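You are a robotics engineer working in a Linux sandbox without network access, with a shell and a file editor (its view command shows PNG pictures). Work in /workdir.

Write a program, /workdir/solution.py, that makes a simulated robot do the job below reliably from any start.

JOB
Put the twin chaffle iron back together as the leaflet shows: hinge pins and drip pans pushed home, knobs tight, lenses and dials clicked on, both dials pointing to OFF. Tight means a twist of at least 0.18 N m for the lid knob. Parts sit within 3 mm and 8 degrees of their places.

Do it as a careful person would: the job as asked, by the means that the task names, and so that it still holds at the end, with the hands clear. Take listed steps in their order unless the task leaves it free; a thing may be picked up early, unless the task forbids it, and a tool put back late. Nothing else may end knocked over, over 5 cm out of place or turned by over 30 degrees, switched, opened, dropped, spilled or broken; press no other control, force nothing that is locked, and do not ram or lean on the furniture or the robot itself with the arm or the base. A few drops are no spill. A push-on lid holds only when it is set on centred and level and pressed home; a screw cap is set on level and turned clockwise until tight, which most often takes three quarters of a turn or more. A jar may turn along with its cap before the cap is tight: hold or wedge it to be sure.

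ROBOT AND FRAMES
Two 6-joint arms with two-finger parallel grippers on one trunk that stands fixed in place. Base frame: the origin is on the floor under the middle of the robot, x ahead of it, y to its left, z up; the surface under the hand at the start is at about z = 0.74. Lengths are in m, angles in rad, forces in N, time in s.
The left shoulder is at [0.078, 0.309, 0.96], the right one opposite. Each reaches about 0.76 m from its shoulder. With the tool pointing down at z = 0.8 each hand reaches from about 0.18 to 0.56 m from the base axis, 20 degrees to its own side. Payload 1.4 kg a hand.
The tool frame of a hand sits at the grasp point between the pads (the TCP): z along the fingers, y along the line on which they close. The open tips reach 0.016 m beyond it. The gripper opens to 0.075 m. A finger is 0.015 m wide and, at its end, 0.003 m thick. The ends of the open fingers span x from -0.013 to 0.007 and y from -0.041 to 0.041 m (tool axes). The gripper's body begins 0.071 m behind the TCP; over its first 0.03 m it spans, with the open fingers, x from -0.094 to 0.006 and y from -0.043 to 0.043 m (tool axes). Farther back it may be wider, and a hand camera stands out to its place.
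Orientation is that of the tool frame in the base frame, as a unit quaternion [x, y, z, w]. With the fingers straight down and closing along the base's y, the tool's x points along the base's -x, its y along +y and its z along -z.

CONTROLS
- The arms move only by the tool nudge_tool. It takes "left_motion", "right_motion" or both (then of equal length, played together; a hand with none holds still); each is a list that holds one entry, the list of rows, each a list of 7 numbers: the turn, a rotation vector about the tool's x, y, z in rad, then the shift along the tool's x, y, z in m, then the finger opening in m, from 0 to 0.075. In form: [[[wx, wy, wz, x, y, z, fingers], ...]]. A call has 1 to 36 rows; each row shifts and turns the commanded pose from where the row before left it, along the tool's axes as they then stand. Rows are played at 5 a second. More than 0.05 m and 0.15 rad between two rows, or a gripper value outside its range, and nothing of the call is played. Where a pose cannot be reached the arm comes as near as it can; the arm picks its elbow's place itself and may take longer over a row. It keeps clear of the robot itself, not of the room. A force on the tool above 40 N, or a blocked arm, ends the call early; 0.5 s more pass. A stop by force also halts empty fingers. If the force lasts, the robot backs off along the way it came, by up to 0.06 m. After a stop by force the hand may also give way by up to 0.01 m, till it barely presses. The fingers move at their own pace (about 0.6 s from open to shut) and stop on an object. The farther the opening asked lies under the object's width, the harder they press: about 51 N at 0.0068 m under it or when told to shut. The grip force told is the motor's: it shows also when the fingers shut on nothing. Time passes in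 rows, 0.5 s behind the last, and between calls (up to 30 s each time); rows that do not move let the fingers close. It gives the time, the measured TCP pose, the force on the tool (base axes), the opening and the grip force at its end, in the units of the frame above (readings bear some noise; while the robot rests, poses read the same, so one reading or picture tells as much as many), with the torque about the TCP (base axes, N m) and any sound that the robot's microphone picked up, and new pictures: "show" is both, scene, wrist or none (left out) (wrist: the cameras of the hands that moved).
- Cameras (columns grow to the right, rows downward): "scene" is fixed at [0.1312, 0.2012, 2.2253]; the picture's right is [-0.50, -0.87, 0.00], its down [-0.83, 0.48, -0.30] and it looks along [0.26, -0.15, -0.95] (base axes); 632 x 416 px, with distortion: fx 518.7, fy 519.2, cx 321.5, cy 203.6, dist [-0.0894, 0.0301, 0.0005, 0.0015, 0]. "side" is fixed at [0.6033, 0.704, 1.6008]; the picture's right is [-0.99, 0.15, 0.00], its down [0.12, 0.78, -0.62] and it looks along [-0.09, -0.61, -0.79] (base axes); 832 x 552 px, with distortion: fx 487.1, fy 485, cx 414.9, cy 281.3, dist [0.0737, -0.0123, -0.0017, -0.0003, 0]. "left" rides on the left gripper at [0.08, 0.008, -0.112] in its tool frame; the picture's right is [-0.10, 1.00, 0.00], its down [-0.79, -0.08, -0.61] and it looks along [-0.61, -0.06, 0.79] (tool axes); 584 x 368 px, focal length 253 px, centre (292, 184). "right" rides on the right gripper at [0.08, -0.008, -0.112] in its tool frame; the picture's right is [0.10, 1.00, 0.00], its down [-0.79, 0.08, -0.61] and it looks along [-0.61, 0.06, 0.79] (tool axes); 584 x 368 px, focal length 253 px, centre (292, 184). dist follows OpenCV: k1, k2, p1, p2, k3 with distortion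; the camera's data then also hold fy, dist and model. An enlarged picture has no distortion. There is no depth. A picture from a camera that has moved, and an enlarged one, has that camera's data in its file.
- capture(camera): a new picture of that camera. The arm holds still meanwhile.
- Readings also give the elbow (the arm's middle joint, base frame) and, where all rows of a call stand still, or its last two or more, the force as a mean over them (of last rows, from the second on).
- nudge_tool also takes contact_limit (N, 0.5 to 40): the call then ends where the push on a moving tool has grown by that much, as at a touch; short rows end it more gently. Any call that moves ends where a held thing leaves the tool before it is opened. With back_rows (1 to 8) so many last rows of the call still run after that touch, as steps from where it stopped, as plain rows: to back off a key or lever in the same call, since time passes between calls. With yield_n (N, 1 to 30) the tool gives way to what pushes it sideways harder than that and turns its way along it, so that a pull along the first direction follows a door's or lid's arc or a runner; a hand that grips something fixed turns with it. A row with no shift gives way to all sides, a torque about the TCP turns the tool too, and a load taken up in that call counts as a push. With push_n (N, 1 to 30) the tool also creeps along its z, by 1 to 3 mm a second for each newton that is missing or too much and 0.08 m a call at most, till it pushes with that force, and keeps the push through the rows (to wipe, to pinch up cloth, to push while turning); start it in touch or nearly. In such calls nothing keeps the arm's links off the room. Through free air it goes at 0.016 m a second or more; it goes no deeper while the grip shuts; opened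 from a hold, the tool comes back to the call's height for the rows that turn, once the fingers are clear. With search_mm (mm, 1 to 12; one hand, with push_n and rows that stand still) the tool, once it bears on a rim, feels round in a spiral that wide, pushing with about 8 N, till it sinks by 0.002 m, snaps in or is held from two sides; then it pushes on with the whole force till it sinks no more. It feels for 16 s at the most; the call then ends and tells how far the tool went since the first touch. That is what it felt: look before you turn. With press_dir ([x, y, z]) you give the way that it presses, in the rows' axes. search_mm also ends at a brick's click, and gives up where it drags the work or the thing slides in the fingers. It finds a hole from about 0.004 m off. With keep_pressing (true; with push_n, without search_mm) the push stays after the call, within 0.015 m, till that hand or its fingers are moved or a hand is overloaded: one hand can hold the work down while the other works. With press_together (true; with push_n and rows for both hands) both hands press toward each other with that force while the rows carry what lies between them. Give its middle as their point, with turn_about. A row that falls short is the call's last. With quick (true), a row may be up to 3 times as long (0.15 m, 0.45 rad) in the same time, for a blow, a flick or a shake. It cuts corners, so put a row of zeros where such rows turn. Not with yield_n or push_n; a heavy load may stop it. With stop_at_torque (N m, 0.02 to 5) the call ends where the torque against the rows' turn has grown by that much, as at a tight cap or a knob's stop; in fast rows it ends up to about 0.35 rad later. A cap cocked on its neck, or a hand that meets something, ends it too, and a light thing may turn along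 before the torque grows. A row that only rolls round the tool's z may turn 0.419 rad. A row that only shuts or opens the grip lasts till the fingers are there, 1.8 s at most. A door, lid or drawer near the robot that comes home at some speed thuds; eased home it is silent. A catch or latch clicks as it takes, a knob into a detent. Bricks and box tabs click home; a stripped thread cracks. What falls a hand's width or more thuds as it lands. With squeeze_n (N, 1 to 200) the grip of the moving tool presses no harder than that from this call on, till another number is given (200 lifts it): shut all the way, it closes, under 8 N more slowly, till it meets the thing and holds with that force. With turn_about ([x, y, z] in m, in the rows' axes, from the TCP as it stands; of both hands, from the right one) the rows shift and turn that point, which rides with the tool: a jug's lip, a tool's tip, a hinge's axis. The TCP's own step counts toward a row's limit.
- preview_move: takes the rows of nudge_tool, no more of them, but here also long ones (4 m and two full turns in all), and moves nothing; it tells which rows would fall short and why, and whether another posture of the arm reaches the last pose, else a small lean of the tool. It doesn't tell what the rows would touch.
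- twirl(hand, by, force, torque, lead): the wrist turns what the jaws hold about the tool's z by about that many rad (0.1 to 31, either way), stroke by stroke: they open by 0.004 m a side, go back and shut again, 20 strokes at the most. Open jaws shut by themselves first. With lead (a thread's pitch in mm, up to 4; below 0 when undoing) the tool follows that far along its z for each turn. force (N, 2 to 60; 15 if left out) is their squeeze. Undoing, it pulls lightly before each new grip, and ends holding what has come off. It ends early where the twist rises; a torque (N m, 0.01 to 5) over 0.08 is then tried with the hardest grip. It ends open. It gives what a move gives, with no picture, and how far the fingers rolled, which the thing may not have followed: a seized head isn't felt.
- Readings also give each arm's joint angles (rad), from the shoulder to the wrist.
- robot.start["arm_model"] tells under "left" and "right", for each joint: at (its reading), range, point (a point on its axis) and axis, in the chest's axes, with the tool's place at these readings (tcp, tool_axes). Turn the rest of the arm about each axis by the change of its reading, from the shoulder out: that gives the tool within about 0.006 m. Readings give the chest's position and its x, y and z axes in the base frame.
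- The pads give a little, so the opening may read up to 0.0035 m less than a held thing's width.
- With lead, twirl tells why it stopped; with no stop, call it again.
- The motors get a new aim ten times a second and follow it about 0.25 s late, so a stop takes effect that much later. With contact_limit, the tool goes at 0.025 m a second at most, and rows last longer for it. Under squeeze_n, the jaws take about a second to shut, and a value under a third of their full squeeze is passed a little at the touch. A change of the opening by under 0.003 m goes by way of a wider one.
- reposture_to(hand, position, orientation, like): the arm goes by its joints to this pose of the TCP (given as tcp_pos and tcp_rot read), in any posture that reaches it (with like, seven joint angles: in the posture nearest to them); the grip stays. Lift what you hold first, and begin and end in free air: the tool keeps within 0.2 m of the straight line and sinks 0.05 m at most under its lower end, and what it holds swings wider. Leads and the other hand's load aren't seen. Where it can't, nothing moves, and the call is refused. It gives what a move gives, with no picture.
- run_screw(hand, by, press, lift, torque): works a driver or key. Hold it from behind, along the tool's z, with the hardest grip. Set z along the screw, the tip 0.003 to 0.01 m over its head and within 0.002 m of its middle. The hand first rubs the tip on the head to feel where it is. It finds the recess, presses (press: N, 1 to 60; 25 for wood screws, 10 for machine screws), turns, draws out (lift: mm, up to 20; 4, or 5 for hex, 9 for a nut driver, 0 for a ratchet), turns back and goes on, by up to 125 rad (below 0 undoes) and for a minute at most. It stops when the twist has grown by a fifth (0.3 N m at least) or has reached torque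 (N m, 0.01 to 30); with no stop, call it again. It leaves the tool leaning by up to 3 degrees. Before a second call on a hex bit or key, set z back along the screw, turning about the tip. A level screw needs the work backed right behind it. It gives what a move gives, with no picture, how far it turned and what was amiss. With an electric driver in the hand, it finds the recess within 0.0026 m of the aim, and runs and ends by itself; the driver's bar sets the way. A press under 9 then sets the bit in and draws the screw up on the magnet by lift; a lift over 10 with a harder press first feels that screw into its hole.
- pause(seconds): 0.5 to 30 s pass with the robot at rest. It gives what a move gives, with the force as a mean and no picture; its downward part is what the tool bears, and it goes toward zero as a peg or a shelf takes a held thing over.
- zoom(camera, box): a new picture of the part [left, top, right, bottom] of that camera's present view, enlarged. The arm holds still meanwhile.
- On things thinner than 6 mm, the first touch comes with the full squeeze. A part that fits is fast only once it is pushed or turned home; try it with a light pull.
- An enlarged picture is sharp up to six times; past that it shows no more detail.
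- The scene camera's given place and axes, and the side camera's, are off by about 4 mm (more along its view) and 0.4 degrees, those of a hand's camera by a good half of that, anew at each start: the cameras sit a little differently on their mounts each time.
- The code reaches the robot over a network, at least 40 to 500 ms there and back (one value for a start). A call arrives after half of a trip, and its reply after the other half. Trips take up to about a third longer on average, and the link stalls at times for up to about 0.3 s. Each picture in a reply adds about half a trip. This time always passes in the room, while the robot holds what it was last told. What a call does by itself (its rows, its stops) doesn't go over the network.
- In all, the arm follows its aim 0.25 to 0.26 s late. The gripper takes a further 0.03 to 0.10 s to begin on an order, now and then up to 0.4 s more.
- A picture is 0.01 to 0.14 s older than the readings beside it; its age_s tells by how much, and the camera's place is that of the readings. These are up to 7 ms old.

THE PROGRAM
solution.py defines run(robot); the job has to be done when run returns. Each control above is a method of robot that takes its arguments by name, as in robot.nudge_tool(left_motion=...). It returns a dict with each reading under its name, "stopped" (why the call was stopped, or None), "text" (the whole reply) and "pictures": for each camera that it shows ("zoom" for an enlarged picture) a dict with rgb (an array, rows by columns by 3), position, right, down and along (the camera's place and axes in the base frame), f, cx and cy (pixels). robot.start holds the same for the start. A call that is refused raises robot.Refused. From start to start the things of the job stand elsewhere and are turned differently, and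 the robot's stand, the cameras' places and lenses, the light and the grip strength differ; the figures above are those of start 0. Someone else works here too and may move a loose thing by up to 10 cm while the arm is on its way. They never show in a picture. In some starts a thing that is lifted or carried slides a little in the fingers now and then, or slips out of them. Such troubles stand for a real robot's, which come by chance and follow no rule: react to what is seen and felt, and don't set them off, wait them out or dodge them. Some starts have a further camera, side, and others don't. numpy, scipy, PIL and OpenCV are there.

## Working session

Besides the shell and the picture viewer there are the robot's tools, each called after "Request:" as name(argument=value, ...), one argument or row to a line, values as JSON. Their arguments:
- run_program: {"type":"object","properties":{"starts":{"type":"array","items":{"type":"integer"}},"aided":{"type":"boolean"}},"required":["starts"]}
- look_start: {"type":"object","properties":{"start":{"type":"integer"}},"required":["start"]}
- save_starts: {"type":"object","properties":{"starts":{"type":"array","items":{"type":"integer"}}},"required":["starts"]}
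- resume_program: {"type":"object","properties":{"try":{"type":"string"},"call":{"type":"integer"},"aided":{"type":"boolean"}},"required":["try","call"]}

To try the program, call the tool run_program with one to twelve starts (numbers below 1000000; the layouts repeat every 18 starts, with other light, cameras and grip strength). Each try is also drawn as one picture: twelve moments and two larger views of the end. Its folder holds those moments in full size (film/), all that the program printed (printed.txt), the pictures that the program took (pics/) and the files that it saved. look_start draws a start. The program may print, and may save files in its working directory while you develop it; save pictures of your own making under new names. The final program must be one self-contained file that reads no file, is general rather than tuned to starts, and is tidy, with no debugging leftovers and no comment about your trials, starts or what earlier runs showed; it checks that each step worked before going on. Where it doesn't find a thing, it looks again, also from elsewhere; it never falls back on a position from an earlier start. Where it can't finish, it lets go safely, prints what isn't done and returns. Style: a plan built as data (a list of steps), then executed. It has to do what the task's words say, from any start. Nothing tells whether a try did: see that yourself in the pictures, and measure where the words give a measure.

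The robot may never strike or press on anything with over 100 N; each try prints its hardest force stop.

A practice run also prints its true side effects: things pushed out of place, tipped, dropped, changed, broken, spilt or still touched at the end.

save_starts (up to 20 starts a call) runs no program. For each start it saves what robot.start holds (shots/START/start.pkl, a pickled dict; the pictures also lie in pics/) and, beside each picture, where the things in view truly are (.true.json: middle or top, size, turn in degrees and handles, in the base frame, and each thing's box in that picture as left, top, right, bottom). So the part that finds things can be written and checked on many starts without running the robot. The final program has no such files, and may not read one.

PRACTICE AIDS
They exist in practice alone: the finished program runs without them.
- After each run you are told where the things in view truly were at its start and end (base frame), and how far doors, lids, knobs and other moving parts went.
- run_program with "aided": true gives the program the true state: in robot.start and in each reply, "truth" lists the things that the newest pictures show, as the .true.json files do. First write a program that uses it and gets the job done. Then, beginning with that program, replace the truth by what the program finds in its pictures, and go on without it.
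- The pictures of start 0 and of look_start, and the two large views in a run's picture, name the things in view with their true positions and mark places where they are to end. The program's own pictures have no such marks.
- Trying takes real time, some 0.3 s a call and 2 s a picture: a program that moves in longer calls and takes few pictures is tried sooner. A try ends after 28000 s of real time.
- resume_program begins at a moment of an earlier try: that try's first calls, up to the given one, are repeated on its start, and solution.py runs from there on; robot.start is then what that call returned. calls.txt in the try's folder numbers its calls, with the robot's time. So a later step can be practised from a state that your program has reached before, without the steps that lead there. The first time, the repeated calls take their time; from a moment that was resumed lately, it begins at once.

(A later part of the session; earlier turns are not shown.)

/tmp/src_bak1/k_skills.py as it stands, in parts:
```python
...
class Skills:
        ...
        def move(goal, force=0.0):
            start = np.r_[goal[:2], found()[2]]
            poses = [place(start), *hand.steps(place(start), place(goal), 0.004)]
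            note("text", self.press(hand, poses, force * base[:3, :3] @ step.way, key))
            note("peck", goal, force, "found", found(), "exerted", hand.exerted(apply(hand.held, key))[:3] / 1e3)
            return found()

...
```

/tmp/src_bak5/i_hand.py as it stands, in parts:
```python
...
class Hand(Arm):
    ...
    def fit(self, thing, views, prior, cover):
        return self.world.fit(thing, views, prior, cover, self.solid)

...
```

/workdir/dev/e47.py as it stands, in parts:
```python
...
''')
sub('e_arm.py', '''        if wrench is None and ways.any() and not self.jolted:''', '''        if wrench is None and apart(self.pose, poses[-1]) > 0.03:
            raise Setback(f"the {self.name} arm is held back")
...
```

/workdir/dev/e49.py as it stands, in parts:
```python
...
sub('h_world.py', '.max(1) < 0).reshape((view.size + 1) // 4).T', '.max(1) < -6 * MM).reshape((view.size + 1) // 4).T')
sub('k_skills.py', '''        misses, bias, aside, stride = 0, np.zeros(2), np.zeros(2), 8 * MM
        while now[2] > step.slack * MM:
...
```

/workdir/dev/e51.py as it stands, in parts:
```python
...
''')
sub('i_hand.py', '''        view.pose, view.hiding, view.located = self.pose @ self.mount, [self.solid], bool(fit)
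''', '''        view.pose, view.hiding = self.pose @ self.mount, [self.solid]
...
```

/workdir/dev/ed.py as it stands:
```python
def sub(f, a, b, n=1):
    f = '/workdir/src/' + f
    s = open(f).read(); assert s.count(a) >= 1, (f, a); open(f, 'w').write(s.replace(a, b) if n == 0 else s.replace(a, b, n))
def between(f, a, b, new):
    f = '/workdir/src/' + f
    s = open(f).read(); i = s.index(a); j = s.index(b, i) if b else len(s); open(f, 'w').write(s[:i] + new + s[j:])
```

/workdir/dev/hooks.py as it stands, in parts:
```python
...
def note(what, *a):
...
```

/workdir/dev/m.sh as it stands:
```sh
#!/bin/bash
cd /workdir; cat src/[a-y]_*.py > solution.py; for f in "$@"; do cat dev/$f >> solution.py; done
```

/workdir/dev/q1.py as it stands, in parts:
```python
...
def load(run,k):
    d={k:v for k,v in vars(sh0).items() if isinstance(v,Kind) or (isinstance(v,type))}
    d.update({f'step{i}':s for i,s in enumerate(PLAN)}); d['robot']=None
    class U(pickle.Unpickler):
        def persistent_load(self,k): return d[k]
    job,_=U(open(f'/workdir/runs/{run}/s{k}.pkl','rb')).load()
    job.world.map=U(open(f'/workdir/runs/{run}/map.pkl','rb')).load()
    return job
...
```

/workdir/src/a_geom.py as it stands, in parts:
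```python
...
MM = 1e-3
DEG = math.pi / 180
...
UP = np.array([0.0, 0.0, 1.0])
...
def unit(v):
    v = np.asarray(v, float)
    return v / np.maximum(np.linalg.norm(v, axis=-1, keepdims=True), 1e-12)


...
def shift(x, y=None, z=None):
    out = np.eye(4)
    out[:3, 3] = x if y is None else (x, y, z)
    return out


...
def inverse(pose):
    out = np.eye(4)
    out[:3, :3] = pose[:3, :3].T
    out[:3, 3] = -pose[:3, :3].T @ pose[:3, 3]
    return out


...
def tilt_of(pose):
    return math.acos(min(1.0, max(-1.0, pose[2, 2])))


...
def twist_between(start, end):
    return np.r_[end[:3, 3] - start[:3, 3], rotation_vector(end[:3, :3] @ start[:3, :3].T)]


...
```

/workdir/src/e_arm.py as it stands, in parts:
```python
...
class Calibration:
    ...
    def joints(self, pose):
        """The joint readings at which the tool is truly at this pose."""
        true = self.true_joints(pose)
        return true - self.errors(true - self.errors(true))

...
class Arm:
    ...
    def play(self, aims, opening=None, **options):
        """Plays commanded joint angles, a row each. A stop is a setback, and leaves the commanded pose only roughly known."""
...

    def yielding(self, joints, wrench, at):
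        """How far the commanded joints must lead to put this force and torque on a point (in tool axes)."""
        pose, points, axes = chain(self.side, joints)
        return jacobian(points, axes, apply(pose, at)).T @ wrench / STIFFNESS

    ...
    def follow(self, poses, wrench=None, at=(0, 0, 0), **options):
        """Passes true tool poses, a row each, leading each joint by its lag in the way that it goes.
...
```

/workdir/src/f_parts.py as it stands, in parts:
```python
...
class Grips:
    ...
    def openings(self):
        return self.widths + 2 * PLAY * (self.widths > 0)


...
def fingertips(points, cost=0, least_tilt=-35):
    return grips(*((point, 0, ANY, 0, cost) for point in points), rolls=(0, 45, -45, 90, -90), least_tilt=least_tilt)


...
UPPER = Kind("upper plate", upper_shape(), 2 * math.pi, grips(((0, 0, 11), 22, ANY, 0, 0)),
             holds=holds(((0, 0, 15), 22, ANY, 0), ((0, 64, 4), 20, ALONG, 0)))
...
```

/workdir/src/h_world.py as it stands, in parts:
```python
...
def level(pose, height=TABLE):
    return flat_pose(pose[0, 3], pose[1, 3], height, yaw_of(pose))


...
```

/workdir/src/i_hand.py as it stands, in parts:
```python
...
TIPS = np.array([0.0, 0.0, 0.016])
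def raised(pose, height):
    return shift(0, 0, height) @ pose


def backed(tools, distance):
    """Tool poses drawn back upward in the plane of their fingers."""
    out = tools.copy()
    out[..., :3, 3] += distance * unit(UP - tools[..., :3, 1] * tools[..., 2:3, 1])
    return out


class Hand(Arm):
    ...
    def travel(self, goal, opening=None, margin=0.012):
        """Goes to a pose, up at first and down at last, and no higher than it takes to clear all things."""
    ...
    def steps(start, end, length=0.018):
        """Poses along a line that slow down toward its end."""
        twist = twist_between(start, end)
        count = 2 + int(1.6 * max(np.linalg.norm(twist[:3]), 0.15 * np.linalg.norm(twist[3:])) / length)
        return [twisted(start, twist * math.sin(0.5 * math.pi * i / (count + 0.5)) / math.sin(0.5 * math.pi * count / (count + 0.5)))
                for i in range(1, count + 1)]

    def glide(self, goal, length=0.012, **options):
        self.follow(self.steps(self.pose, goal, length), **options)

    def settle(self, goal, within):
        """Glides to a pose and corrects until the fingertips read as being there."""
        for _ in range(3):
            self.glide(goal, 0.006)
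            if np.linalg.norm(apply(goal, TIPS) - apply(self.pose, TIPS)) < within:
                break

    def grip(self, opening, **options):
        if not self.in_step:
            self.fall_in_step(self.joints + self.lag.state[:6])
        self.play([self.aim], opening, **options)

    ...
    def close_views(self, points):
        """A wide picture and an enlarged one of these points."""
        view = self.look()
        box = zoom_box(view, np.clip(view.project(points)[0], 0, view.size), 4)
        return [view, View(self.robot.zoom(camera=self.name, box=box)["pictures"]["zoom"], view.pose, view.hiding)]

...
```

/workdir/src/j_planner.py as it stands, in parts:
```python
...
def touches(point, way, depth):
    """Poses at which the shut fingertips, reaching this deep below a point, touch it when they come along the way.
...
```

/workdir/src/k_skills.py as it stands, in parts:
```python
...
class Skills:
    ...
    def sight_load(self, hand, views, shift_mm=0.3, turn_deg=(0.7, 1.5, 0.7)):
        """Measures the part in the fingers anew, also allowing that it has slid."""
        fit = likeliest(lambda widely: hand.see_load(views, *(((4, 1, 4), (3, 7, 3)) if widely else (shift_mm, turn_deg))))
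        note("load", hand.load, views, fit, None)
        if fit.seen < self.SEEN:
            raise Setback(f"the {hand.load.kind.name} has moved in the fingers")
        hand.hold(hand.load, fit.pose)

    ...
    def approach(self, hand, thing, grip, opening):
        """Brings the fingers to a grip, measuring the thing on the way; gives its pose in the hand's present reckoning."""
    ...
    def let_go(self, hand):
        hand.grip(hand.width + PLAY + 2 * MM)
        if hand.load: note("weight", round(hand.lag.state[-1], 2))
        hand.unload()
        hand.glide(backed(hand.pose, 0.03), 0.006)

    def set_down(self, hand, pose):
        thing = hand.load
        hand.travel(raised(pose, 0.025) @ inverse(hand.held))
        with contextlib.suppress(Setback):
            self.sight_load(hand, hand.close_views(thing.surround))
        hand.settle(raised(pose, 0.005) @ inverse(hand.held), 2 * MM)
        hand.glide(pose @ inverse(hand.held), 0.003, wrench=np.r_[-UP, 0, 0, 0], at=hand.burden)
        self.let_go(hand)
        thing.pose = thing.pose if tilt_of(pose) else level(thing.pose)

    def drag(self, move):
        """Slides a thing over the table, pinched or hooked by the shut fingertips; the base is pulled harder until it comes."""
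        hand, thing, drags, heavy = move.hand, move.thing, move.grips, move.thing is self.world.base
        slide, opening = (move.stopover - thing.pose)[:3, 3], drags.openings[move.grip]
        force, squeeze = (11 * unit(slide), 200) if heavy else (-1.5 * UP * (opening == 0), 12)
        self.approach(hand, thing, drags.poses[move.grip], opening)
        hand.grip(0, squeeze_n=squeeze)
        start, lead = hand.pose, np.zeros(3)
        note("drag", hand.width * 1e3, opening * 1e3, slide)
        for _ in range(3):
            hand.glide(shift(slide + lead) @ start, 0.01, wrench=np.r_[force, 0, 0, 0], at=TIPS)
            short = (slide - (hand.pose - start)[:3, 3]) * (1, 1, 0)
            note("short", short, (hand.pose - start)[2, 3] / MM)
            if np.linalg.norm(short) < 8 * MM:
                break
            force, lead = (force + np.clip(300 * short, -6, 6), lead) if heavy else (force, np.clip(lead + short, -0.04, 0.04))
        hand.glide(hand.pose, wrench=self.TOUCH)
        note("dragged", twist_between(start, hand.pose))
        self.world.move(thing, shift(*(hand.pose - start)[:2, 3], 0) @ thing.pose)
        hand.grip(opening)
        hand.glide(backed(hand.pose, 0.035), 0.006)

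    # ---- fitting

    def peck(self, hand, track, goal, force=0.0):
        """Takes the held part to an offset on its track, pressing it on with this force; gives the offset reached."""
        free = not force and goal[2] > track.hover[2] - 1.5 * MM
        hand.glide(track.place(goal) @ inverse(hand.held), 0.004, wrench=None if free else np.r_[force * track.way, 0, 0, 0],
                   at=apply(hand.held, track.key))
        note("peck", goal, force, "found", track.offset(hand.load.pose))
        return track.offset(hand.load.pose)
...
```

```bash
cd /workdir; cat src/f_parts.py
```

```text
# ---------------------------------------------------------------- the iron, its parts and the hand

WELL, HINGE, POSTS = (74, 14), (90, 72), (28, 120, -82)


def base_shape():
    shape = Shape(4)
    shape.block((-148, 148), (-106, 106), (0, 34))
    shape.paint("black", np.vstack([mesh([0], (-50, 80), [34]), mesh(np.linspace(-140, 140, 9), (-98, 98), [34]),
                                    mesh((-140, 140), (-60, -30, 60), [34])]))
    shape.paint("white", np.vstack([around(9, 42, 4, side * WELL[0], WELL[1]) for side in (1, -1)]))
    shape.paint("table", np.vstack([mesh(np.linspace(-140, 140, 6), (-118, 118), [17]), mesh((-160, 160), (-90, -30, 30, 90), [17])]))
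    for side in (1, -1):
        x, y = side * WELL[0], WELL[1]
        shape.barrel((-144, side * 104.2, 31.8), (144, side * 104.2, 31.8), 2)
        shape.barrel((side * 146.2, -102, 31.8), (side * 146.2, 102, 31.8), 2)
        shape.tube(x, y, 53, 60, 34, 50)
        shape.tube(x, y, 0, 19, 34, 42)
        for radius, z in ((60, 50), (55.4, 50), (53, 47.3), (19, 34), (19, 41), (17.5, 42)):
            shape.circle((x, y, z), radius)
        for hand in (1, -1):
            shape.frame(shape.block((x + 11 * hand, x + 19 * hand), (78, 102), (34, 82)))
            shape.frame(shape.solid([[(x + hand * u, end, z) for u, z in ((9, 34), (9, 47.5), (11.5, 50), (13, 50), (13, 34))]
                                     for end in (-66, -50)]))
            shape.stroke((x + 30 * hand, -106, 10), (x + 30 * hand, -106, 28))
            for face in (11, 19):
                shape.circle((x + face * hand, *HINGE), 3.4, axis=0)
        shape.stroke((x - 30, -106, 28), (x + 30, -106, 28))
        for post in POSTS[:2]:
            shape.tube(side * post, POSTS[2], 0, 3, 34, 43)
            shape.barrel((side * post, POSTS[2], 34), (side * post, POSTS[2], 41), 3)
    return shape


def ring_shape():
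    shape = Shape(2)
    shape.tube(0, 0, 20, 29, 0, 7)
    shape.tube(0, 0, 23, 26, 0, 8.5)
    for radius, z in ((29, 0), (29, 7.1), (20.2, 7.1), (20.2, 0)):
        shape.circle((0, 0, z), radius)
    shape.paint("copper", around(24.5, 9, 16))
    shape.paint("table", np.vstack([around(35, 4, 10), around(10, 4, 6)]))
    return shape


def lower_shape():
    shape = Shape(2.5)
    shape.tube(0, 0, 0, 52, 0, 9)
    shape.tube(0, 0, 48.5, 52, 0, 12)
    for radius, z in ((52, 12), (48.5, 12), (52, 0)):
        shape.circle((0, 0, z), radius)
    shape.frame(shape.block((-8, 8), (-88, -62), (1, 17)))
    shape.frame(shape.block((-6, 6), (-62, -51), (3, 12)))
    shape.paint("black", np.vstack([around(3, 9, 4), around(47, 11, 12), mesh((-4, 4), (-84, -79, -74, -67), [13])]))
    shape.paint("table", np.vstack([around(59, 6, 10), mesh((-16, 16), (-80, -68), [8])]))
    return shape


def upper_shape():
    shape = Shape(2.5)
    for inner, outer, low, high in ((0, 52, 0, 8), (41, 45, 8, 20), (0, 11, 8, 20), (0, 3, 20, 48)):
        shape.tube(0, 0, inner, outer, low, high)
    for radius, z, weight in ((52, 0, 1), (52, 8, 1), (41, 20, 1), (45, 20, 1), (41, 8, 0.5), (45, 8, 0.5), (11, 20, 1),
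                              (11, 8, 1), (3, 20, 1), (2.2, 48, 1)):
        shape.circle((0, 0, z), radius, weight)
    shape.barrel((0, 0, 8), (0, 0, 20), 11)
    shape.barrel((0, 0, 21), (0, 0, 46), 3)
    shape.frame(shape.block((-10, 10), (51, 72), (2, 6)))
    shape.paint("black", np.vstack([around(25, 8, 4), around(47, 8, 12), mesh((-6, 0, 6), (61, 68), [6])]))
    shape.paint("table", np.vstack([around(59, 6, 10), mesh((-16, 16), [66], [4]), mesh((-4, 4), (78, 83), [4])]))
    return shape


def lid_shape(colour):
    shape = Shape(2.5)
    for outer, high in ((59, 14), (56, 18), (52, 21), (17, 30.5)):
        shape.tube(0, 0, 0, outer, 0, high)
    shape.rounded((0, 0, 12.7), 52, 7)
    for radius, z in ((59, 0), (17, 20), (16.2, 30.5), (3.8, 30.5)):
        shape.circle((0, 0, z), radius)
    for radius in (27.4, 29.6, 35.4, 37.6, 43.4, 45.6):
        shape.circle((0, 0, 20.7), radius, 0.4)
    shape.barrel((0, 0, 20), (0, 0, 29.5), 17)
    shape.frame(shape.block((-10, 10), (57, 86), (0, 18)))
    shape.paint(colour, np.vstack([around(52, 20, 12), around(23, 20, 4)]))
    shape.paint("black", mesh((-6, 0, 6), (70, 76, 82), [15]))
    shape.paint("table", np.vstack([around(67, 8, 10), mesh((-19, 19), [78], [9])]))
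    return shape


def pin_shape():
    shape = Shape(1.5)
    hexagon = around(8 / math.cos(30 * DEG), 0, 6)
    shape.frame(shape.solid([np.c_[np.full(6, x), hexagon[:, 1], 8 + hexagon[:, 0]] for x in (-31, -13)]))
    shape.solid([np.c_[np.full(6, x), 0.3 * hexagon[:, 1], 8 + 0.3 * hexagon[:, 0]] for x in (-13, 29)])
    shape.barrel((-12, 0, 8), (24, 0, 8), 3)
    shape.barrel((25, 0, 8), (31, 0, 8), 3, 1)
    shape.stroke((31, -1, 8), (31, 1, 8), 2)
    shape.paint("steel", np.vstack([mesh((-22, -27, -17), (0, -4, 4), [13]), mesh(np.linspace(-7, 24, 9), [0], [9])]))
    shape.paint("table", np.vstack([mesh((-3, 10, 23), (-9, 9), [8]), mesh([-22], (-16, 16), [8]), mesh((-39, 37), (-2, 2), [8])]))
    return shape


def pan_shape():
    shape = Shape(2.5)
    shape.frame(shape.block((-33, 33), (-22, -18), (0, 20)))
    shape.frame(shape.block((-9, 9), (-42, -22), (1, 17)))
    shape.block((-28, 28), (-18, 42), (0, 2))
    for wall in (((-28, -26.5), (-18, 42)), ((26.5, 28), (-18, 42)), ((-28, 28), (40.5, 42)), ((-28, 28), (-18, -16.5))):
        shape.block(*wall, (0, 15.5))
    for z in (1, 15.5):
        shape.stroke((-24, 42, z), (24, 42, z))
        for x in (-28, 28):
            shape.stroke((x, -14, z), (x, 38, z))
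    shape.paint("steel", mesh((0, -21, 21), (12, -6, 35), [8]))
    shape.paint("black", np.vstack([mesh((-4, 4), (-38, -32, -26), [12]), mesh((-29, -17, 17, 29), [-20], [12])]))
    shape.paint("table", np.vstack([mesh((-35, 35), (0, 18, 36), [8]), mesh((-18, 0, 18), [49], [8]), mesh((-20, 20), [-35], [8])]))
    return shape


def can_shape(radius, height, colour):
    shape = Shape(1.2)
    shape.tube(0, 0, 0, radius, 0, height)
    shape.circle((0, 0, 0), radius)
    shape.circle((0, 0, height), radius - 0.3)
    shape.barrel((0, 0, 0), (0, 0, height), radius)
    shape.paint(colour, np.vstack([around(0.2 * radius, height, 2), around(0.7 * radius, height, 10)]))
    shape.paint("table", around(radius + 6, height / 2, 10))
    return shape


def leaflet_shape(width):
    shape = Shape(10)
    shape.solid([[(x, y, z) for x, z in ((-2, 0), (157, 253), (175, 253), (175, 0))] for y in (-width / 2 - 3, width / 2 + 3)])
    return shape


FINGER = ((16, -7, 6, 3.0), (-11, -29.8, 6, 7.6), (-48, -63, 6.5, 22.7), (-71, -84, 6.5, 24.0))


def hand_shape(opening):
    """The fingers (given as cuts across them: z, least and most x, thickness) and the gripper's body."""
    shape = Shape(1.5)
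    shape.block((-94, 10), (-62, 62), (-101, -62))
    for side in (1, -1):
        cuts = np.array([[(x, side * (opening / MM / 2 + y), z) for x, y in ((least, 0), (least, 3), (most, thick), (most, 0))]
                         for z, least, most, thick in FINGER])
        shape.solid(cuts[:2])
        shape.solid(cuts[1:])
        for run in (((5.8, 3.1, 15), (6, 7.6, -11), (6.45, 22.65, -48)), ((6, 0.6, 16), (6, 2.2, 16)),
                    ((5, 0, 16), (-7, -0.1, 16), (-37.4, 1.2, -20), (-66.7, 3.6, -52))):
            run = (np.array(run) + (0, opening / MM / 2, 0)) * (1, side, 1)
            for start, end in zip(run, run[1:]):
                shape.stroke(start, end)
    return shape


LINE_OF_SIGHT = np.array([(80, 0, -112, 30), (56, 0, -78, 18), (36, 0, -50, 8)]) * MM


def hand_balls(opening):
    """Centres and radii of balls that fill the hand, its camera and the wrist, with more margin farther back."""
    balls = [(x, y, -86, 19) for x in (-80, -56, -32, -8) for y in (-32, 0, 32)]
    balls += [(-44, 0, z, 40) for z in (-125, -165, -205)] + [(80, 0, -112, 24), (20, 0, -110, 14), (45, 0, -110, 14)]
    z, least, most, thick = np.array(FINGER)[::-1].T
    for at in (14.4, 10.5, 6, 0.5, -6, -14, -24, -37, -54):
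        radius = np.interp(at, z, thick) / 2
        xs = np.linspace(np.interp(at, z, least) + radius, np.interp(at, z, most) - radius, 5 if at > -20 else 4)
        balls += [(x, side * (opening / MM / 2 + radius), at, radius + 0.03 * (14.4 - at)) for x in xs for side in (1, -1)]
    return np.array(balls) * MM


@dataclass
class Grips:
    """Tool poses in a part's frame, with the width that each grips (0 for the shut fingertips) and a cost for being less sure."""
    poses: np.ndarray
    widths: np.ndarray
    costs: np.ndarray

    @property
    def openings(self):
        return self.widths + 2 * PLAY * (self.widths > 0)


def grips(*families, rolls=(0,), least_tilt=-35):
    """Each family: the point (mm) that the fingertips reach down to, width (mm), headings, lean, cost."""
    rows = []
    for point, width, headings, lean, cost in families:
        heading, tilt, roll = mesh(headings, np.arange(least_tilt, 66, 5), rolls).T
        poses = turn(0, lean * DEG) @ hand_turn(heading * DEG, tilt * DEG) @ turn(2, roll * DEG)
        tips = np.outer(np.clip(tilt / 6.5 - 1, -4, 5) * np.cos(roll * DEG), (1, 0, 0)) + (0, 0, 16)
        poses[:, :3, 3] = (point - np.einsum("nij,nj->ni", poses[:, :3, :3], tips)) * MM
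        rows.append(Grips(poses, np.full(len(poses), width * MM), cost + ((tilt - 15) / 40) ** 2 + np.abs(roll) / 90))
    return joined(*rows)


def joined(*rows):
    return Grips(*(np.concatenate([getattr(row, name) for row in rows]) for name in ("poses", "widths", "costs")))


def fingertips(points, cost=0, least_tilt=-35):
    return grips(*((point, 0, ANY, 0, cost) for point in points), rolls=(0, 45, -45, 90, -90), least_tilt=least_tilt)


def pinches(points, axis, widths, cost=0):
    """Grips at arm's length on a piece that is thin along an axis; they may be askew, for it gives way as the fingers close."""
    family = grips(*((point, width, ANY, 0, cost) for point in points for width in widths), rolls=range(-90, 91, 15), least_tilt=30)
    facing = np.abs(family.poses[:, axis, 1])
    keep = facing > 0.45
    return Grips(family.poses[keep] @ shift(0, 0, 4 * MM), family.widths[keep], (family.costs + 8 * (1 - facing))[keep])


def holds(*sites):
    """Grips from all sides. Each site: the point (mm) that is gripped, the width there, headings and a lean."""
    rows = []
    for point, width, headings, lean in sites:
        heading, tilt, depth = mesh(headings, np.arange(-180, 180, 5), (2, 5)).T
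        poses = shift(np.array(point) * MM) @ turn(0, lean * DEG) @ hand_turn(heading * DEG, tilt * DEG)
        poses[:, :3, 3] += poses[:, :3, 2] * (depth[:, None] - 16) * MM
        rows.append(Grips(poses, np.full(len(poses), width * MM), 10 / depth))
    return joined(*rows)


@dataclass(eq=False)
class Kind:
    """A sort of part. The repeat is the turn after which it looks the same; 0 if it is round.

    It is carried by its grips, slid along the table by its drags and turned over by its holds. The heel is the
    point (mm) at which it is pushed home, and the bore the radius (mm) of a hole in its underside.
    """
    name: str
    shape: Shape
    repeat: float = 0.0
    grips: Grips = None
    drags: Grips = None
    holds: Grips = None
    heel: tuple = None
    bore: float = 0.0

    @property
    def flip(self):
        """The turn that puts it upside down in the same place."""
        return shift(0, 0, self.shape.hull[:, 2].max()) @ turn(1, math.pi)


def can_kind(name, colour, radius, height, depth, bore, repeat=0.0):
    middle = (0, 0, height / 2)
    return Kind(name, can_shape(radius, height, colour), repeat, grips(((0, 0, depth), 2 * radius, ANY, 0, 0)),
                holds=holds((middle, 2 * radius, ANY, 0), (middle, height, ACROSS, 90)), bore=bore)


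PLAY = 6 * MM
ANY, ALONG, ACROSS = np.arange(0, 360, 10), (90, 270), (0, 180)
BASE = Kind("base", base_shape(), 2 * math.pi, drags=grips(((0, WELL[1], 38), 42, ALONG, 0, 0)))
RING = Kind("heating ring", ring_shape(), 0, grips(((0, 0, 3.0), 58, ANY, 0, 0)), fingertips([(0, 0, 2.5)]),
            holds(((0, 0, 4), 58, ANY, 0)))
LOWER = Kind("lower plate", lower_shape(), 2 * math.pi,
             grips(((0, -77, 9.8), 16, ALONG, 0, 0), ((0, -75, 5), 16, ALONG, 0, 0), ((0, -75, 13.8), 26, ACROSS, 0, 4)),
             holds=holds(((0, -76, 9), 16, ALONG, 0)))
UPPER = Kind("upper plate", upper_shape(), 2 * math.pi, grips(((0, 0, 11), 22, ANY, 0, 0)),
             holds=holds(((0, 0, 15), 22, ANY, 0), ((0, 64, 4), 20, ALONG, 0)))
TEAL, YELLOW = (Kind(colour + " lid", lid_shape(colour), 2 * math.pi, grips(((0, 0, 23.5), 34, ANY, 0, 0)),
                     holds=holds(((0, 0, 27), 34, ANY, 0), ((0, 75, 9), 20, ALONG, 0)))
                for colour in ("teal", "yellow"))
PIN = Kind("hinge pin", pin_shape(), 2 * math.pi,
           grips(((-23, 0, 3.5), 18, ACROSS, 0, 0.5), ((-22, 0, 12.6), 18, ALONG, 0, 2),
                 *(((-23, side, 6.3), 16, ACROSS, 30 * side, 0) for side in (1, -1))),
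           joined(pinches(mesh((2, 18), [0], [6]), 1, (8, 16, 30)), pinches(mesh((2, 18), [0], [9]), 1, (2, 12), 5),
                  fingertips(mesh((0, 16), (-20, 20), [3]), 8, 30), fingertips(mesh((0, 16), (-13, 13), [7]), 12, 30)),
           holds(((-22, 0, 8), 18, ACROSS, 0)), heel=(-31, 0, 8))
PAN = Kind("drip pan", pan_shape(), 2 * math.pi,
           grips(((0, -33, 5), 18, ALONG, 0, 0), ((0, -29.2, 6), 25.5, ACROSS, 0, 1), ((0, 0, 4), 56, ALONG, 0, 1)),
           joined(pinches(mesh((-27, 27), (2, 26), [11]), 0, (6, 18)), pinches(mesh([0], [41], [11]), 1, (6, 18)),
                  pinches([(0, -34, 9)], 0, (20, 30)), fingertips([(0, 12, 5)], 3, 30),
                  fingertips([(0, 0, 10), (0, 25, 10), (11, 12, 10), (-11, 12, 10)], 8, 30)),
           holds(((0, -33, 9), 18, ALONG, 0), ((0, 12, 8), 56, ALONG, 0)), heel=(0, -42, 9))
KNOB = can_kind("lid knob", "black", 15, 20, 6, 4.4)
DIAL = can_kind("heat dial", "white", 15, 17.5, 5, 3.6, 2 * math.pi)
LENS = can_kind("lamp lens", "amber", 8, 13.6, 4, 3.6)
CANS, DISCS, TWO_SIDED = (KNOB, DIAL, LENS), (LOWER, UPPER, TEAL, YELLOW), (RING, PIN)
```

```bash
cd /workdir; sed -n '/MOVE t=199 base/,/MOVE t=374/p' runs/041_start51/log.txt | cut -c1-260 | head -60; grep -n "" runs/041_start51/calls.txt | sed -n '120,136p' | cut -c1-200
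```

```text
MOVE t=199 base ('right', 49.1, [0.526, 0.013], 'DRAG', 14, 'tilt', 35, ([0.41, -0.17], 0))
MOVE t=199 aside lower plate ('right', 9.5, [0.464, -0.229], 'grip', 10, 'tilt', 15, ([0.48, -0.47], 0))
  weight 1.03
MOVE t=248 aside upper plate ('right', 8.2, [0.378, -0.387], 'grip', 598, 'tilt', 15, ([0.36, -0.4], 0))
  wide 0.11 0.2 [  0.   -0.3 -15.4   5.1  -6.3  -4.8]
 load #26 upper plate seen=0.20 n=984 shows=None d [ -0.5  -0.5 -15.4   4.7  -4.7  -5.2] sd [0.1 0.1 0.1]
  SETBACK bring the base within reach the right arm was stopped: stopped in row 1 (right hand): the force on the tool passed its limit at 40 N (the readings are from after the stop); the commanded pose is now the measured one t=285 call=132
  LOST upper plate [ 359.1 -402.2  751.7] t=286 call=133
  stray upper plate scene 0.87948745 [ 359.9 -407.5  740. ]
 fall #27 upper plate merit=1.47 agreed=1 rel [-178. -422.   25.] tilt 1
    true upper waffle plate [-205.  395.   24.] tilt 0 yaw 139.0
    true upper waffle plate [-178. -421.   24.] tilt 0 yaw 106.0
 fall #28 upper plate merit=1.33 agreed=2 rel [-178. -422.   24.] tilt 1
  tell upper plate 0.64 0.29
  TRACED upper plate rel [-178. -422.   24.] tilt 0 yaw 106 t=340 cpu=150
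  survey base(527,13) lid(727,443) lid(580,-388) plate(491,264) plate(478,-474) plate(328,416) plate(358,-406) pan(703,-239) pan(651,285) knob(294,168) knob(296,29) dial(341,94) dial(386,35) lens(338,-41) lens(285,110) pin(683,-12) pin(695,-350)
  trouble [('hinge pin', 100)]
MOVE t=374 base ('right', 39.1, [0.527, 0.013], 'DRAG', 14, 'tilt', 35, ([0.41, -0.17], 0))
120:120 261.8 s nudge_tool
121:121 262.8 s nudge_tool
122:122 263.0 s capture
123:123 263.4 s zoom
124:124 265.3 s nudge_tool
125:125 271.2 s nudge_tool
126:126 271.3 s capture
127:127 271.8 s zoom
128:128 274.8 s nudge_tool
129:129 277.3 s nudge_tool
130:130 279.8 s nudge_tool
131:131 284.3 s nudge_tool
132:132 285.3 s nudge_tool
133:133 286.3 s nudge_tool
134:134 287.4 s nudge_tool
135:135 290.1 s nudge_tool
136:136 298.1 s nudge_tool
```

```bash
cd /workdir; ls runs/041_start51/o | head -20; cp runs/041_start51/o/026.jpg /tmp/a.jpg; python3 -c "
import cv2; cv2.imwrite('/tmp/a.png', cv2.imread('/tmp/a.jpg'))"
```

```text
009.jpg
016.jpg
018.jpg
022.jpg
026.jpg
027.jpg
028.jpg
040.jpg
049.jpg
051.jpg
060.jpg
069.jpg
084.jpg
097.jpg
108.jpg
117.jpg
119.jpg
121.jpg
132.jpg
134.jpg
```

View /tmp/a.png

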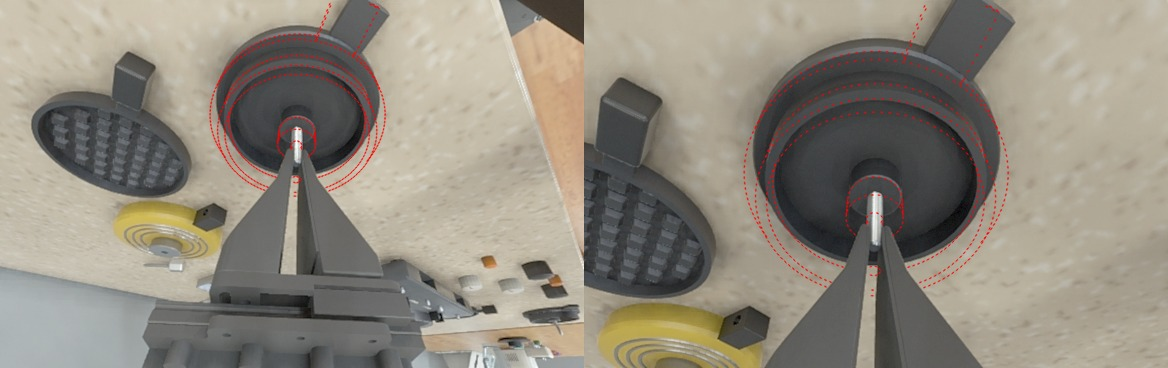

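```bash
cd /workdir; cat dev/go.sh dev/ed.py dev/build.py; ls dev/*.py | wc -l; cat src/h_world.py
```

```text
#!/bin/bash
# go.sh 'json' [devfile]
cd /workdir; echo "$1" > dev/cfg.json; dev/m.sh hooks.py ${2:-r1.py}; python3 -c "import ast;ast.parse(open('solution.py').read())"
def sub(f, a, b, n=1):
    f = '/workdir/src/' + f
    s = open(f).read(); assert s.count(a) >= 1, (f, a); open(f, 'w').write(s.replace(a, b) if n == 0 else s.replace(a, b, n))
def between(f, a, b, new):
    f = '/workdir/src/' + f
    s = open(f).read(); i = s.index(a); j = s.index(b, i) if b else len(s); open(f, 'w').write(s[:i] + new + s[j:])
import ast,glob,re,sys
src=''.join(open(f).read() for f in sorted(glob.glob('/workdir/src/[a-z]_*.py')))
L=src.split('\n'); drop=set()
def isnote(n): return isinstance(n,ast.Expr) and isinstance(n.value,ast.Call) and getattr(n.value.func,'id','')=='note'
for n in ast.walk(ast.parse(src)):
    if isnote(n) or isinstance(n,ast.If) and not n.orelse and all(map(isnote,n.body)): drop|=set(range(n.lineno-1,n.end_lineno))
out='\n'.join(l for i,l in enumerate(L) if i not in drop)
assert 'note(' not in out
T=ast.parse(out)
# unused names
for f in ast.walk(T):
    if isinstance(f,ast.FunctionDef):
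        st={n.id for n in ast.walk(f) if isinstance(n,ast.Name) and isinstance(n.ctx,ast.Store)}|{a.arg for a in f.args.args}
        ld={n.id for n in ast.walk(f) if isinstance(n,ast.Name) and isinstance(n.ctx,ast.Load)}
        u=st-ld-{'_','self'}
        if u: print('unused in',f.name,u)
for n in ast.walk(T):
    names=[n.name] if isinstance(n,(ast.FunctionDef,ast.ClassDef)) else [n.attr] if isinstance(n,ast.Attribute) and isinstance(n.ctx,ast.Store) else [n.id] if isinstance(n,ast.Name) and isinstance(n.ctx,ast.Store) and n.id.isupper() else [(a.asname or a.name) for a in n.names] if isinstance(n,(ast.Import,ast.ImportFrom)) else []
    for k in names:
        if len(re.findall(r'\b'+k+r'\b',out))<2 and not k.startswith('__'): print('once',k)
print(len(out.split('\n')),'lines; longest',max(map(len,out.split('\n'))), 'over 130:',sum(len(l)>130 for l in out.split('\n')))
open(sys.argv[1] if len(sys.argv)>1 else '/workdir/solution.py','w').write(out)
81


# ---------------------------------------------------------------- what lies where

@dataclass(eq=False)
class Thing:
    """The base or a part. Once it has a step, it is on the base and moves with it; it is fast when the step's finish is made."""
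    kind: Kind
    pose: np.ndarray
    step: object = None
    fast: bool = False
    checked: bool = False
    faults: int = 0

    @property
    def solid(self):
        return self.kind.shape, self.pose

    @property
    def askew(self):
        """Whether it lies in any other way than upright on the table."""
        return not np.allclose(self.pose, level(self.pose))

    @property
    def surround(self):
        return apply(self.pose, 1.3 * self.kind.shape.hull)


def level(pose, height=TABLE):
    return flat_pose(pose[0, 3], pose[1, 3], height, yaw_of(pose))


def zoom_box(view, pixels, most):
    """The least box of the picture's own shape that holds the pixels, enlarging by so much at most."""
    half = view.size / 2 * np.clip((np.ptp(pixels, axis=0) / view.size).max(), 1 / most, 1)
    middle = np.clip((pixels.min(0) + pixels.max(0)) / 2, half, view.size - half)
    return [int(round(v)) for v in (*(middle - half), *(middle + half))]


class World:
    """The table and the things on it, as the scene camera and the hands have seen them."""
    SOUGHT = (TEAL, YELLOW, LOWER, UPPER, RING, PAN, KNOB, DIAL, LENS, PIN)

    def __init__(self, robot):
        self.robot, self.things, self.fixed, self.tumbled = robot, [], [], set()
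        self.base = self.eye = self.map = self.top = self.wide = self.table_colour = None
        self.random = np.random.default_rng(0)

    def solids(self, *but):
        return self.fixed + [thing.solid for thing in self.things if thing not in but]

    def loose(self, kind=None):
        return [thing for thing in self.things if thing.step is None and thing is not self.base and kind in (None, thing.kind)]

    def within(self, zone):
        """The loose things that are in this solid or next to it."""
        shape, pose = zone
        return [thing for thing in self.loose() if shape.distance(apply(inverse(pose) @ thing.pose, thing.kind.shape.hull)).min() < 0.014]

    def part(self, step):
        return next((thing for thing in self.things if thing.step is step), None)

    def riders(self, thing):
        """The pin and the knob that hold a lid."""
        return [other for other in self.things if other.step and thing.step and other.step.on is thing.step]

    def drift(self, step):
        """The shift, in the base's frame, of a knob's seat with the lid that it goes on."""
        if step.kind is not KNOB:
            return np.eye(4)
        return shift(*(inverse(self.base.pose) @ self.part(step.on).pose - step.on.seat)[:2, 3], 0)

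    def move(self, thing, pose):
        """Moves a thing together with all that it carries."""
        change, thing.pose = pose @ inverse(thing.pose), pose
        for other in self.things:
            if other.step and thing is self.base:
                other.pose = change @ other.pose
        for rider in self.riders(thing):
            if rider.kind is KNOB:
                rider.pose = pose @ inverse(thing.step.seat) @ rider.step.seat

    @staticmethod
    def clearances(points, solids, far):
        """How far each point is from the table and these solids, up to a bound."""
        gaps = np.minimum(points[:, 2] - TABLE, far)
        for shape, pose in solids:
            corners = apply(pose, shape.hull)
            near = np.flatnonzero(np.maximum(corners.min(0) - points, points - corners.max(0)).max(1) < gaps)
            gaps[near] = np.minimum(gaps[near], shape.distance(apply(inverse(pose), points[near])))
        return gaps

    def gaps(self, poses, balls, solids, far=0.03):
        """For each pose, the least gap between the balls that ride with it and the table or these solids."""
        radii = np.tile(balls[:, 3], len(poses))
        gaps = self.clearances(apply(poses, balls[:, :3]).reshape(-1, 3), solids, far + radii) - radii
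        return gaps.reshape(len(poses), len(balls)).min(1, initial=far)

    def falls(self, thing, near, scatter, count=1000):
        """Poses in which a part may have come to rest; each lies as low as it can at some place near a given pose."""
        shape, cell, cells = thing.kind.shape, 3 * MM, (144, 144, 40)
        middle = shape.bulk.mean(0)
        corner = np.r_[apply(near, middle)[:2] - cell * cells[0] / 2, TABLE]
        grid = corner + cell * mesh(*map(np.arange, cells))
        heights = (grid[:, 2] * (self.clearances(grid, self.solids(thing), cell) < cell / 2)).reshape(cells).max(2)
        places = apply(near, middle)[:2] + np.clip(scatter * self.random.standard_t(2, (count, 2)), -0.11, 0.11)
        yaws, rolls = yaw_of(near) + 0.3 * self.random.standard_t(2, count), np.zeros(count)
        if thing.kind not in TWO_SIDED:
            yaws[::3], rolls[::3] = self.random.uniform(0, 2 * math.pi, len(yaws[::3])), math.pi
        if thing.kind in CANS:
            yaws, rolls = self.random.uniform(0, 2 * math.pi, count), self.random.choice((0, math.pi / 2), count)
        turns = turn(2, yaws) @ turn(0, rolls)
        lowest = flat_pose(*places.T, 2 * TABLE, 0)
        for about_x, about_y in mesh(*[np.array([0, 9, -9, 20, -20, 38, -38]) * DEG] * 2):
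            poses = turn(0, about_x) @ turn(1, about_y) @ turns
            poses[:, :2, 3] = places
            points = apply(poses, np.vstack([shape.bulk, shape.hull]) - middle)
            x, y = np.moveaxis(np.round((points - corner) / cell).astype(int)[..., :2], -1, 0)
            poses[:, 2, 3] = (heights[x, y] - points[..., 2]).max(1)
            lowest = np.where(poses[:, 2:3, 3:] < lowest[:, 2:3, 3:], poses, lowest)
        return lowest @ shift(-middle)

    def rests(self, thing, pose):
        """Near 1 if a part at this pose touches the table or other things without being inside them, else less."""
        gaps = self.clearances(apply(pose, np.vstack([thing.kind.shape.bulk, thing.kind.shape.hull])), self.solids(thing), 0.02)
        return math.exp(-5 * np.mean(gaps < -2.5 * MM) - max(gaps.min() - 3 * MM, 0) / 0.02)

    def right_side(self, thing, views, pose):
        """A part's pose, or that pose turned over if the views bear this out better; None if they cannot tell."""
        kind, poses = thing.kind, (pose, pose @ thing.kind.flip)
        if kind in TWO_SIDED:
            return pose
        if not kind.bore:
            fits = [self.fit(thing, views, pose, spread(3, 4)) for pose in poses]
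            note("tell", kind.name, *[fit.seen for fit in fits])
            return fits[int(fits[1].seen > fits[0].seen + 0.12)].pose
        for one, other in (poses, poses[::-1]):
            if unit(one[:3, 3] - views[-1].pose[:3, 3]) @ one[:3, 2] > 0.3:
                note("tell", kind.name, darkness(views[-1], one, kind.bore))
                return one if darkness(views[-1], one, kind.bore) > 0.07 + 0.18 * abs(one[2, 2]) else other
        return None

    def overview(self):
        """Enlarged scene pictures that cover the arms' reach at about 1 mm a pixel."""
        self.wide = wide = View(self.robot.capture(camera="scene")["pictures"]["scene"], self.eye)
        places = mesh(np.arange(0.13, 0.9, 0.02), np.arange(-0.74, 0.75, 0.02), [TABLE])
        pixels, depth = wide.project(places[np.hypot(places[:, 0], np.abs(places[:, 1]) - 0.3) < 0.9])
        pixels, times = pixels[wide.inside(pixels)], np.clip(np.median(depth) / wide.focal / MM, 1, 6)
        size, boxes = 0.92 * wide.size / times, []
        rows = np.linspace(pixels[:, 1].min(), pixels[:, 1].max(), math.ceil(np.ptp(pixels[:, 1]) / size[1]) + 1)
        for top, bottom in zip(rows, rows[1:]):
            strip = pixels[(pixels[:, 1] >= top) & (pixels[:, 1] <= bottom), 0]
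            columns = np.linspace(strip.min(), strip.max(), math.ceil(np.ptp(strip) / size[0]) + 1)
            boxes += [zoom_box(wide, np.array([[left, top], [right, bottom]]), times) for left, right in zip(columns, columns[1:])]
        return [View(self.robot.zoom(camera="scene", box=box)["pictures"]["zoom"], wide.pose) for box in boxes]

    def colours_on_table(self, view):
        """The colours of a view from above, with all ruled out but the table top; notes its outline and the leaflet."""
        middle = view.project(mesh(np.linspace(0.3, 0.7, 60), np.linspace(-0.45, 0.45, 120), [TABLE]))[0].astype(int)
        self.table_colour = np.median(Colours.features(view.rgb[None, middle[:, 1], middle[:, 0]])[0], 0)
        colours = Colours(view, self.table_colour)
        self.top = colours.table_top()
        colours.rule_out(255 - self.table_mask(view))
        paper = colours.largest("white")
        if len(paper) and np.ptp(paper[:, 1]) > 0.2:
            left, right = (paper[np.argmax(paper @ (-1, 0.5 * side))] for side in (1, -1))
            self.fixed = [(leaflet_shape(np.linalg.norm(left - right) / MM),
                           flat_pose(*(left + right) / 2, TABLE, math.atan2(right[0] - left[0], left[1] - right[1])))]
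        colours.rule_out(view.covered(self.fixed, 4))
        return colours

    def table_mask(self, view):
        places = view.on_plane(mesh(*(np.arange(2, n, 4) for n in view.size)), TABLE)
        faces = ConvexHull(self.top).equations
        inside = ((places[:, :2] @ faces[:, :2].T + faces[:, 2]).max(1) < -6 * MM).reshape((view.size + 1) // 4).T
        return cv2.resize(inside.astype(np.uint8) * 255, tuple(view.size), interpolation=cv2.INTER_NEAREST)

    def find(self, kind, colours, others):
        """The pose of the likeliest thing of this kind that stands on the table in a view, or None."""
        view = colours.view
        for _ in range(3):
            pose, score = colours.best_place(kind, TABLE)
            if score < 0.45:
                break
            cover = spread((3, 3, 0.1), (0.05, 0.05, 0.3 / max(kind.shape.radius, 0.05)))
            priors = (pose, pose @ turn(2, math.pi)) if kind is BASE else colours.likely_turns(kind, pose) if kind in DISCS else [pose]
            fit = max((fit_pose([view], kind.shape, prior, cover, others) for prior in priors), key=lambda fit: fit.seen)
            pose = pointing([view], fit.pose) if kind is DIAL else fit.pose
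            colours.rule_out(view.covered([(kind.shape, fit.pose)], 3))
            if pose is not None and fit.seen * score > 0.2:
                return level(pose)
        return None

    def chart(self):
        """The first look: takes the scene camera's height from the base's size, finds the parts and maps the table."""
        views = self.overview()
        view = TableMap(views).view
        rough = self.find(BASE, self.colours_on_table(view), [])
        if rough is None:
            raise Setback("the base is not in view")
        seen = fit_pose(views, BASE.shape, rough, spread((4, 4, 8), (0.01, 0.01, 0.5))).pose
        self.eye = shift(0, 0, TABLE - seen[2, 3]) @ views[0].pose
        for view in views:
            view.pose = self.eye
        self.map = TableMap(views)
        self.survey(self.map.view)
        view = self.map.view
        self.map.learn((self.table_mask(view) & ~view.covered(self.solids(), 3)).T > 0)

    def survey(self, view=None):
        """Finds the base and the standing parts anew, known ones first; one that does not show is taken to be where it was."""
        view = view or TableMap(self.overview()).view
        colours = self.colours_on_table(view)
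        pose = self.find(BASE, colours, [])
        if pose is None:
            raise Setback("the base is not in view")
        self.base = self.base or Thing(BASE, pose)
        unseen = [thing for thing in self.loose() if not thing.askew]
        self.things = [self.base, *(thing for thing in self.things[1:] if thing not in unseen)]
        self.move(self.base, pose)
        colours.rule_out(view.covered(self.solids(), 3))
        known = [thing.kind for thing in unseen]
        wanted = [(rank >= known.count(kind), kind) for kind in self.SOUGHT for rank in range(self.missing(kind))]
        for _, kind in sorted(wanted, key=lambda want: want[0]):
            pose = self.find(kind, colours, self.solids())
            if pose is not None:
                alike = sorted((thing for thing in unseen if thing.kind is kind), key=lambda thing: apart(thing.pose, pose))
                self.things.append(Thing(kind, pose))
                unseen = [thing for thing in unseen if thing not in alike[:1]]
        self.things += unseen

    def missing(self, kind):
        return sum(step.kind is kind for step in PLAN) - sum(thing.kind is kind for thing in self.things)

    def close_views(self, points):
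        """Enlarged scene pictures of the base and of these points."""
        boxes = [zoom_box(self.wide, self.wide.project(shown)[0], 6) for shown in (self.base.surround, points)]
        return [View(self.robot.zoom(camera="scene", box=box)["pictures"]["zoom"], self.eye) for box in boxes]

    def see(self, thing, views, shift_mm, turn_deg):
        return self.fit(thing, views, thing.pose, spread(shift_mm, turn_deg))

    def fit(self, thing, views, prior, cover):
        fit = fit_pose(views, thing.kind.shape, prior, cover, self.solids(thing))
        turned = pointing(views, fit.pose) if thing.kind is DIAL else None
        fit.pose = fit.pose if turned is None else turned
        return fit
```

```bash
cd /workdir; cat dev/r1.py; cp -r src /tmp/src_bak8; cat > dev/e52.py <<'EOF'
from ed import *
sub('e_arm.py', '''    def yielding(self, joints, wrench, at):''', '''    def tug(self, poses):
        """Passes true tool poses with the lead that the commands now have over the joints, so with the same pull."""
        self.play([self.calibration.joints(pose) + self.aim - self.joints for pose in poses])

    def yielding(self, joints, wrench, at):''')
between('k_skills.py', '    def set_down(', '    # ---- fitting', '''    def set_down(self, hand, pose):
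        """Sets the held part down on the table; one that has slid in the fingers is lowered until it touches."""
        thing, sag = hand.load, 0.03 * hand.dangling
        hand.travel(raised(pose, 0.025 + sag) @ inverse(hand.held), margin=0.012 + sag)
        try:
            self.sight_load(hand, hand.close_views(thing.surround))
        except Setback:
            with contextlib.suppress(Setback):
                hand.glide(pose @ inverse(hand.held), 0.003, wrench=self.TOUCH, contact_limit=8)
        else:
            hand.settle(raised(pose, 0.005) @ inverse(hand.held), 2 * MM)
            hand.glide(pose @ inverse(hand.held), 0.003, wrench=np.r_[-UP, 0, 0, 0], at=hand.burden)
        self.let_go(hand)
        thing.pose = thing.pose if tilt_of(pose) else level(thing.pose)

    def drag(self, move):
        """Slides a thing over the table, pinched or hooked by the shut fingertips."""
        hand, thing, drags, heavy = move.hand, move.thing, move.grips, move.thing is self.world.base
        slide, opening = (move.stopover - thing.pose)[:3, 3], drags.openings[move.grip]
        self.approach(hand, thing, drags.poses[move.grip], opening)
        hand.grip(0, squeeze_n=200 if heavy else 12)
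        start = hand.pose
        note("drag", hand.width * 1e3, opening * 1e3, slide)
        if heavy:
            self.haul(hand, shift(slide) @ start)
        else:
            self.draw(hand, shift(slide) @ start, 1.5 * (opening == 0))
        hand.glide(hand.pose, wrench=self.TOUCH)
        note("dragged", twist_between(start, hand.pose))
        self.world.move(thing, shift(*(hand.pose - start)[:2, 3], 0) @ thing.pose)
        hand.grip(opening)
        hand.glide(backed(hand.pose, 0.035), 0.006)

    def draw(self, hand, goal, press):
        """Takes a light thing along, aiming farther by as much as the hand stays short."""
        lead = np.zeros(3)
        for _ in range(3):
            hand.glide(shift(lead) @ goal, 0.01, wrench=np.r_[-press * UP, 0, 0, 0], at=TIPS)
            short = (goal - hand.pose)[:3, 3] * (1, 1, 0)
            note("short", short, (hand.pose - goal)[2, 3] / MM)
            if np.linalg.norm(short) < 8 * MM:
                break
            lead = np.clip(lead + short, -0.04, 0.04)

    def haul(self, hand, goal):
        """Takes a heavy thing along by short stretches, each begun with the pull that the last one ended with."""
        for count in range(20):
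            short = (goal - hand.pose)[:3, 3] * (1, 1, 0)
            note("short", short, twist_between(goal, hand.pose)[2:] / (MM, DEG, DEG, DEG) * MM, hand.width / MM)
            if np.linalg.norm(short) < 8 * MM:
                break
            stretch = hand.steps(hand.pose, shift(-unit(short) * max(np.linalg.norm(short) - 0.022, 0)) @ goal, 0.008)
            if count:
                hand.tug(stretch)
            else:
                hand.follow(stretch, np.r_[11 * unit(short), 0, 0, 0], TIPS)

''')
sub('k_skills.py', '''        note("load", hand.load, views, fit, None)
        if fit.seen < self.SEEN:''', '''        note("load", hand.load, views, fit, None)
        if fit.seen < self.SEEN or hand.dangling:''')
sub('i_hand.py', '''    @property
    def empty(self):
        """Whether fingers that were told to shut have nothing between them."""
        return self.width < 8 * MM
''', '''    @property
    def dangling(self):
        """Whether the load is an upper plate that has slid down and hangs by its stud."""
        return self.load.kind is UPPER and 2 * MM < self.width < 8 * MM

    @property
    def empty(self):
        """Whether the fingers have lost their load."""
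        return self.width < 8 * MM and not self.dangling
''')
EOF
cd dev; python3 e52.py; grep -n "\.empty" ../src/*
```

```text
def run(robot):
    CTX['robot'] = robot = Counted(robot)
    if CFG.get('resume'):
        job = CTX['job'] = load_state('/workdir/runs/%s/s%d.pkl' % tuple(CFG['resume'])); first = CFG['resume'][1]
    else:
        job = CTX['job'] = Job(robot); first = 0
    Job.TRIES = CFG.get('tries', Job.TRIES)
    for i in CFG.get('steps') or range(first, CFG.get('last', len(SCHEDULE))):
        if i: save_state(job, f's{i}')
        CTX['drops'] = int(i not in (0, 3) and RNG.random() < CFG.get('drop', 0))
        if not job.execute(SCHEDULE[i]):
            log('GAVEUP', SCHEDULE[i].name); print('GAVEUP', SCHEDULE[i].name); break
    save_state(job, f's{i+1}')
    CTX['drops'] = 0
    if not CFG.get('stay'): job.leave(); truth()
    import resource
    log('END t=%.0f cpu=%.0f mem=%d' % (CTX['t'], time.process_time(), resource.getrusage(0).ru_maxrss / 1e3))
../src/k_skills.py:329:            if not hand.empty:
../src/l_job.py:179:            if hand.empty:
```

```bash
cd /workdir; dev/go.sh '{"drop":0.0,"pics":0,"fits":0,"last":4}'
```

```text
(no output)
```

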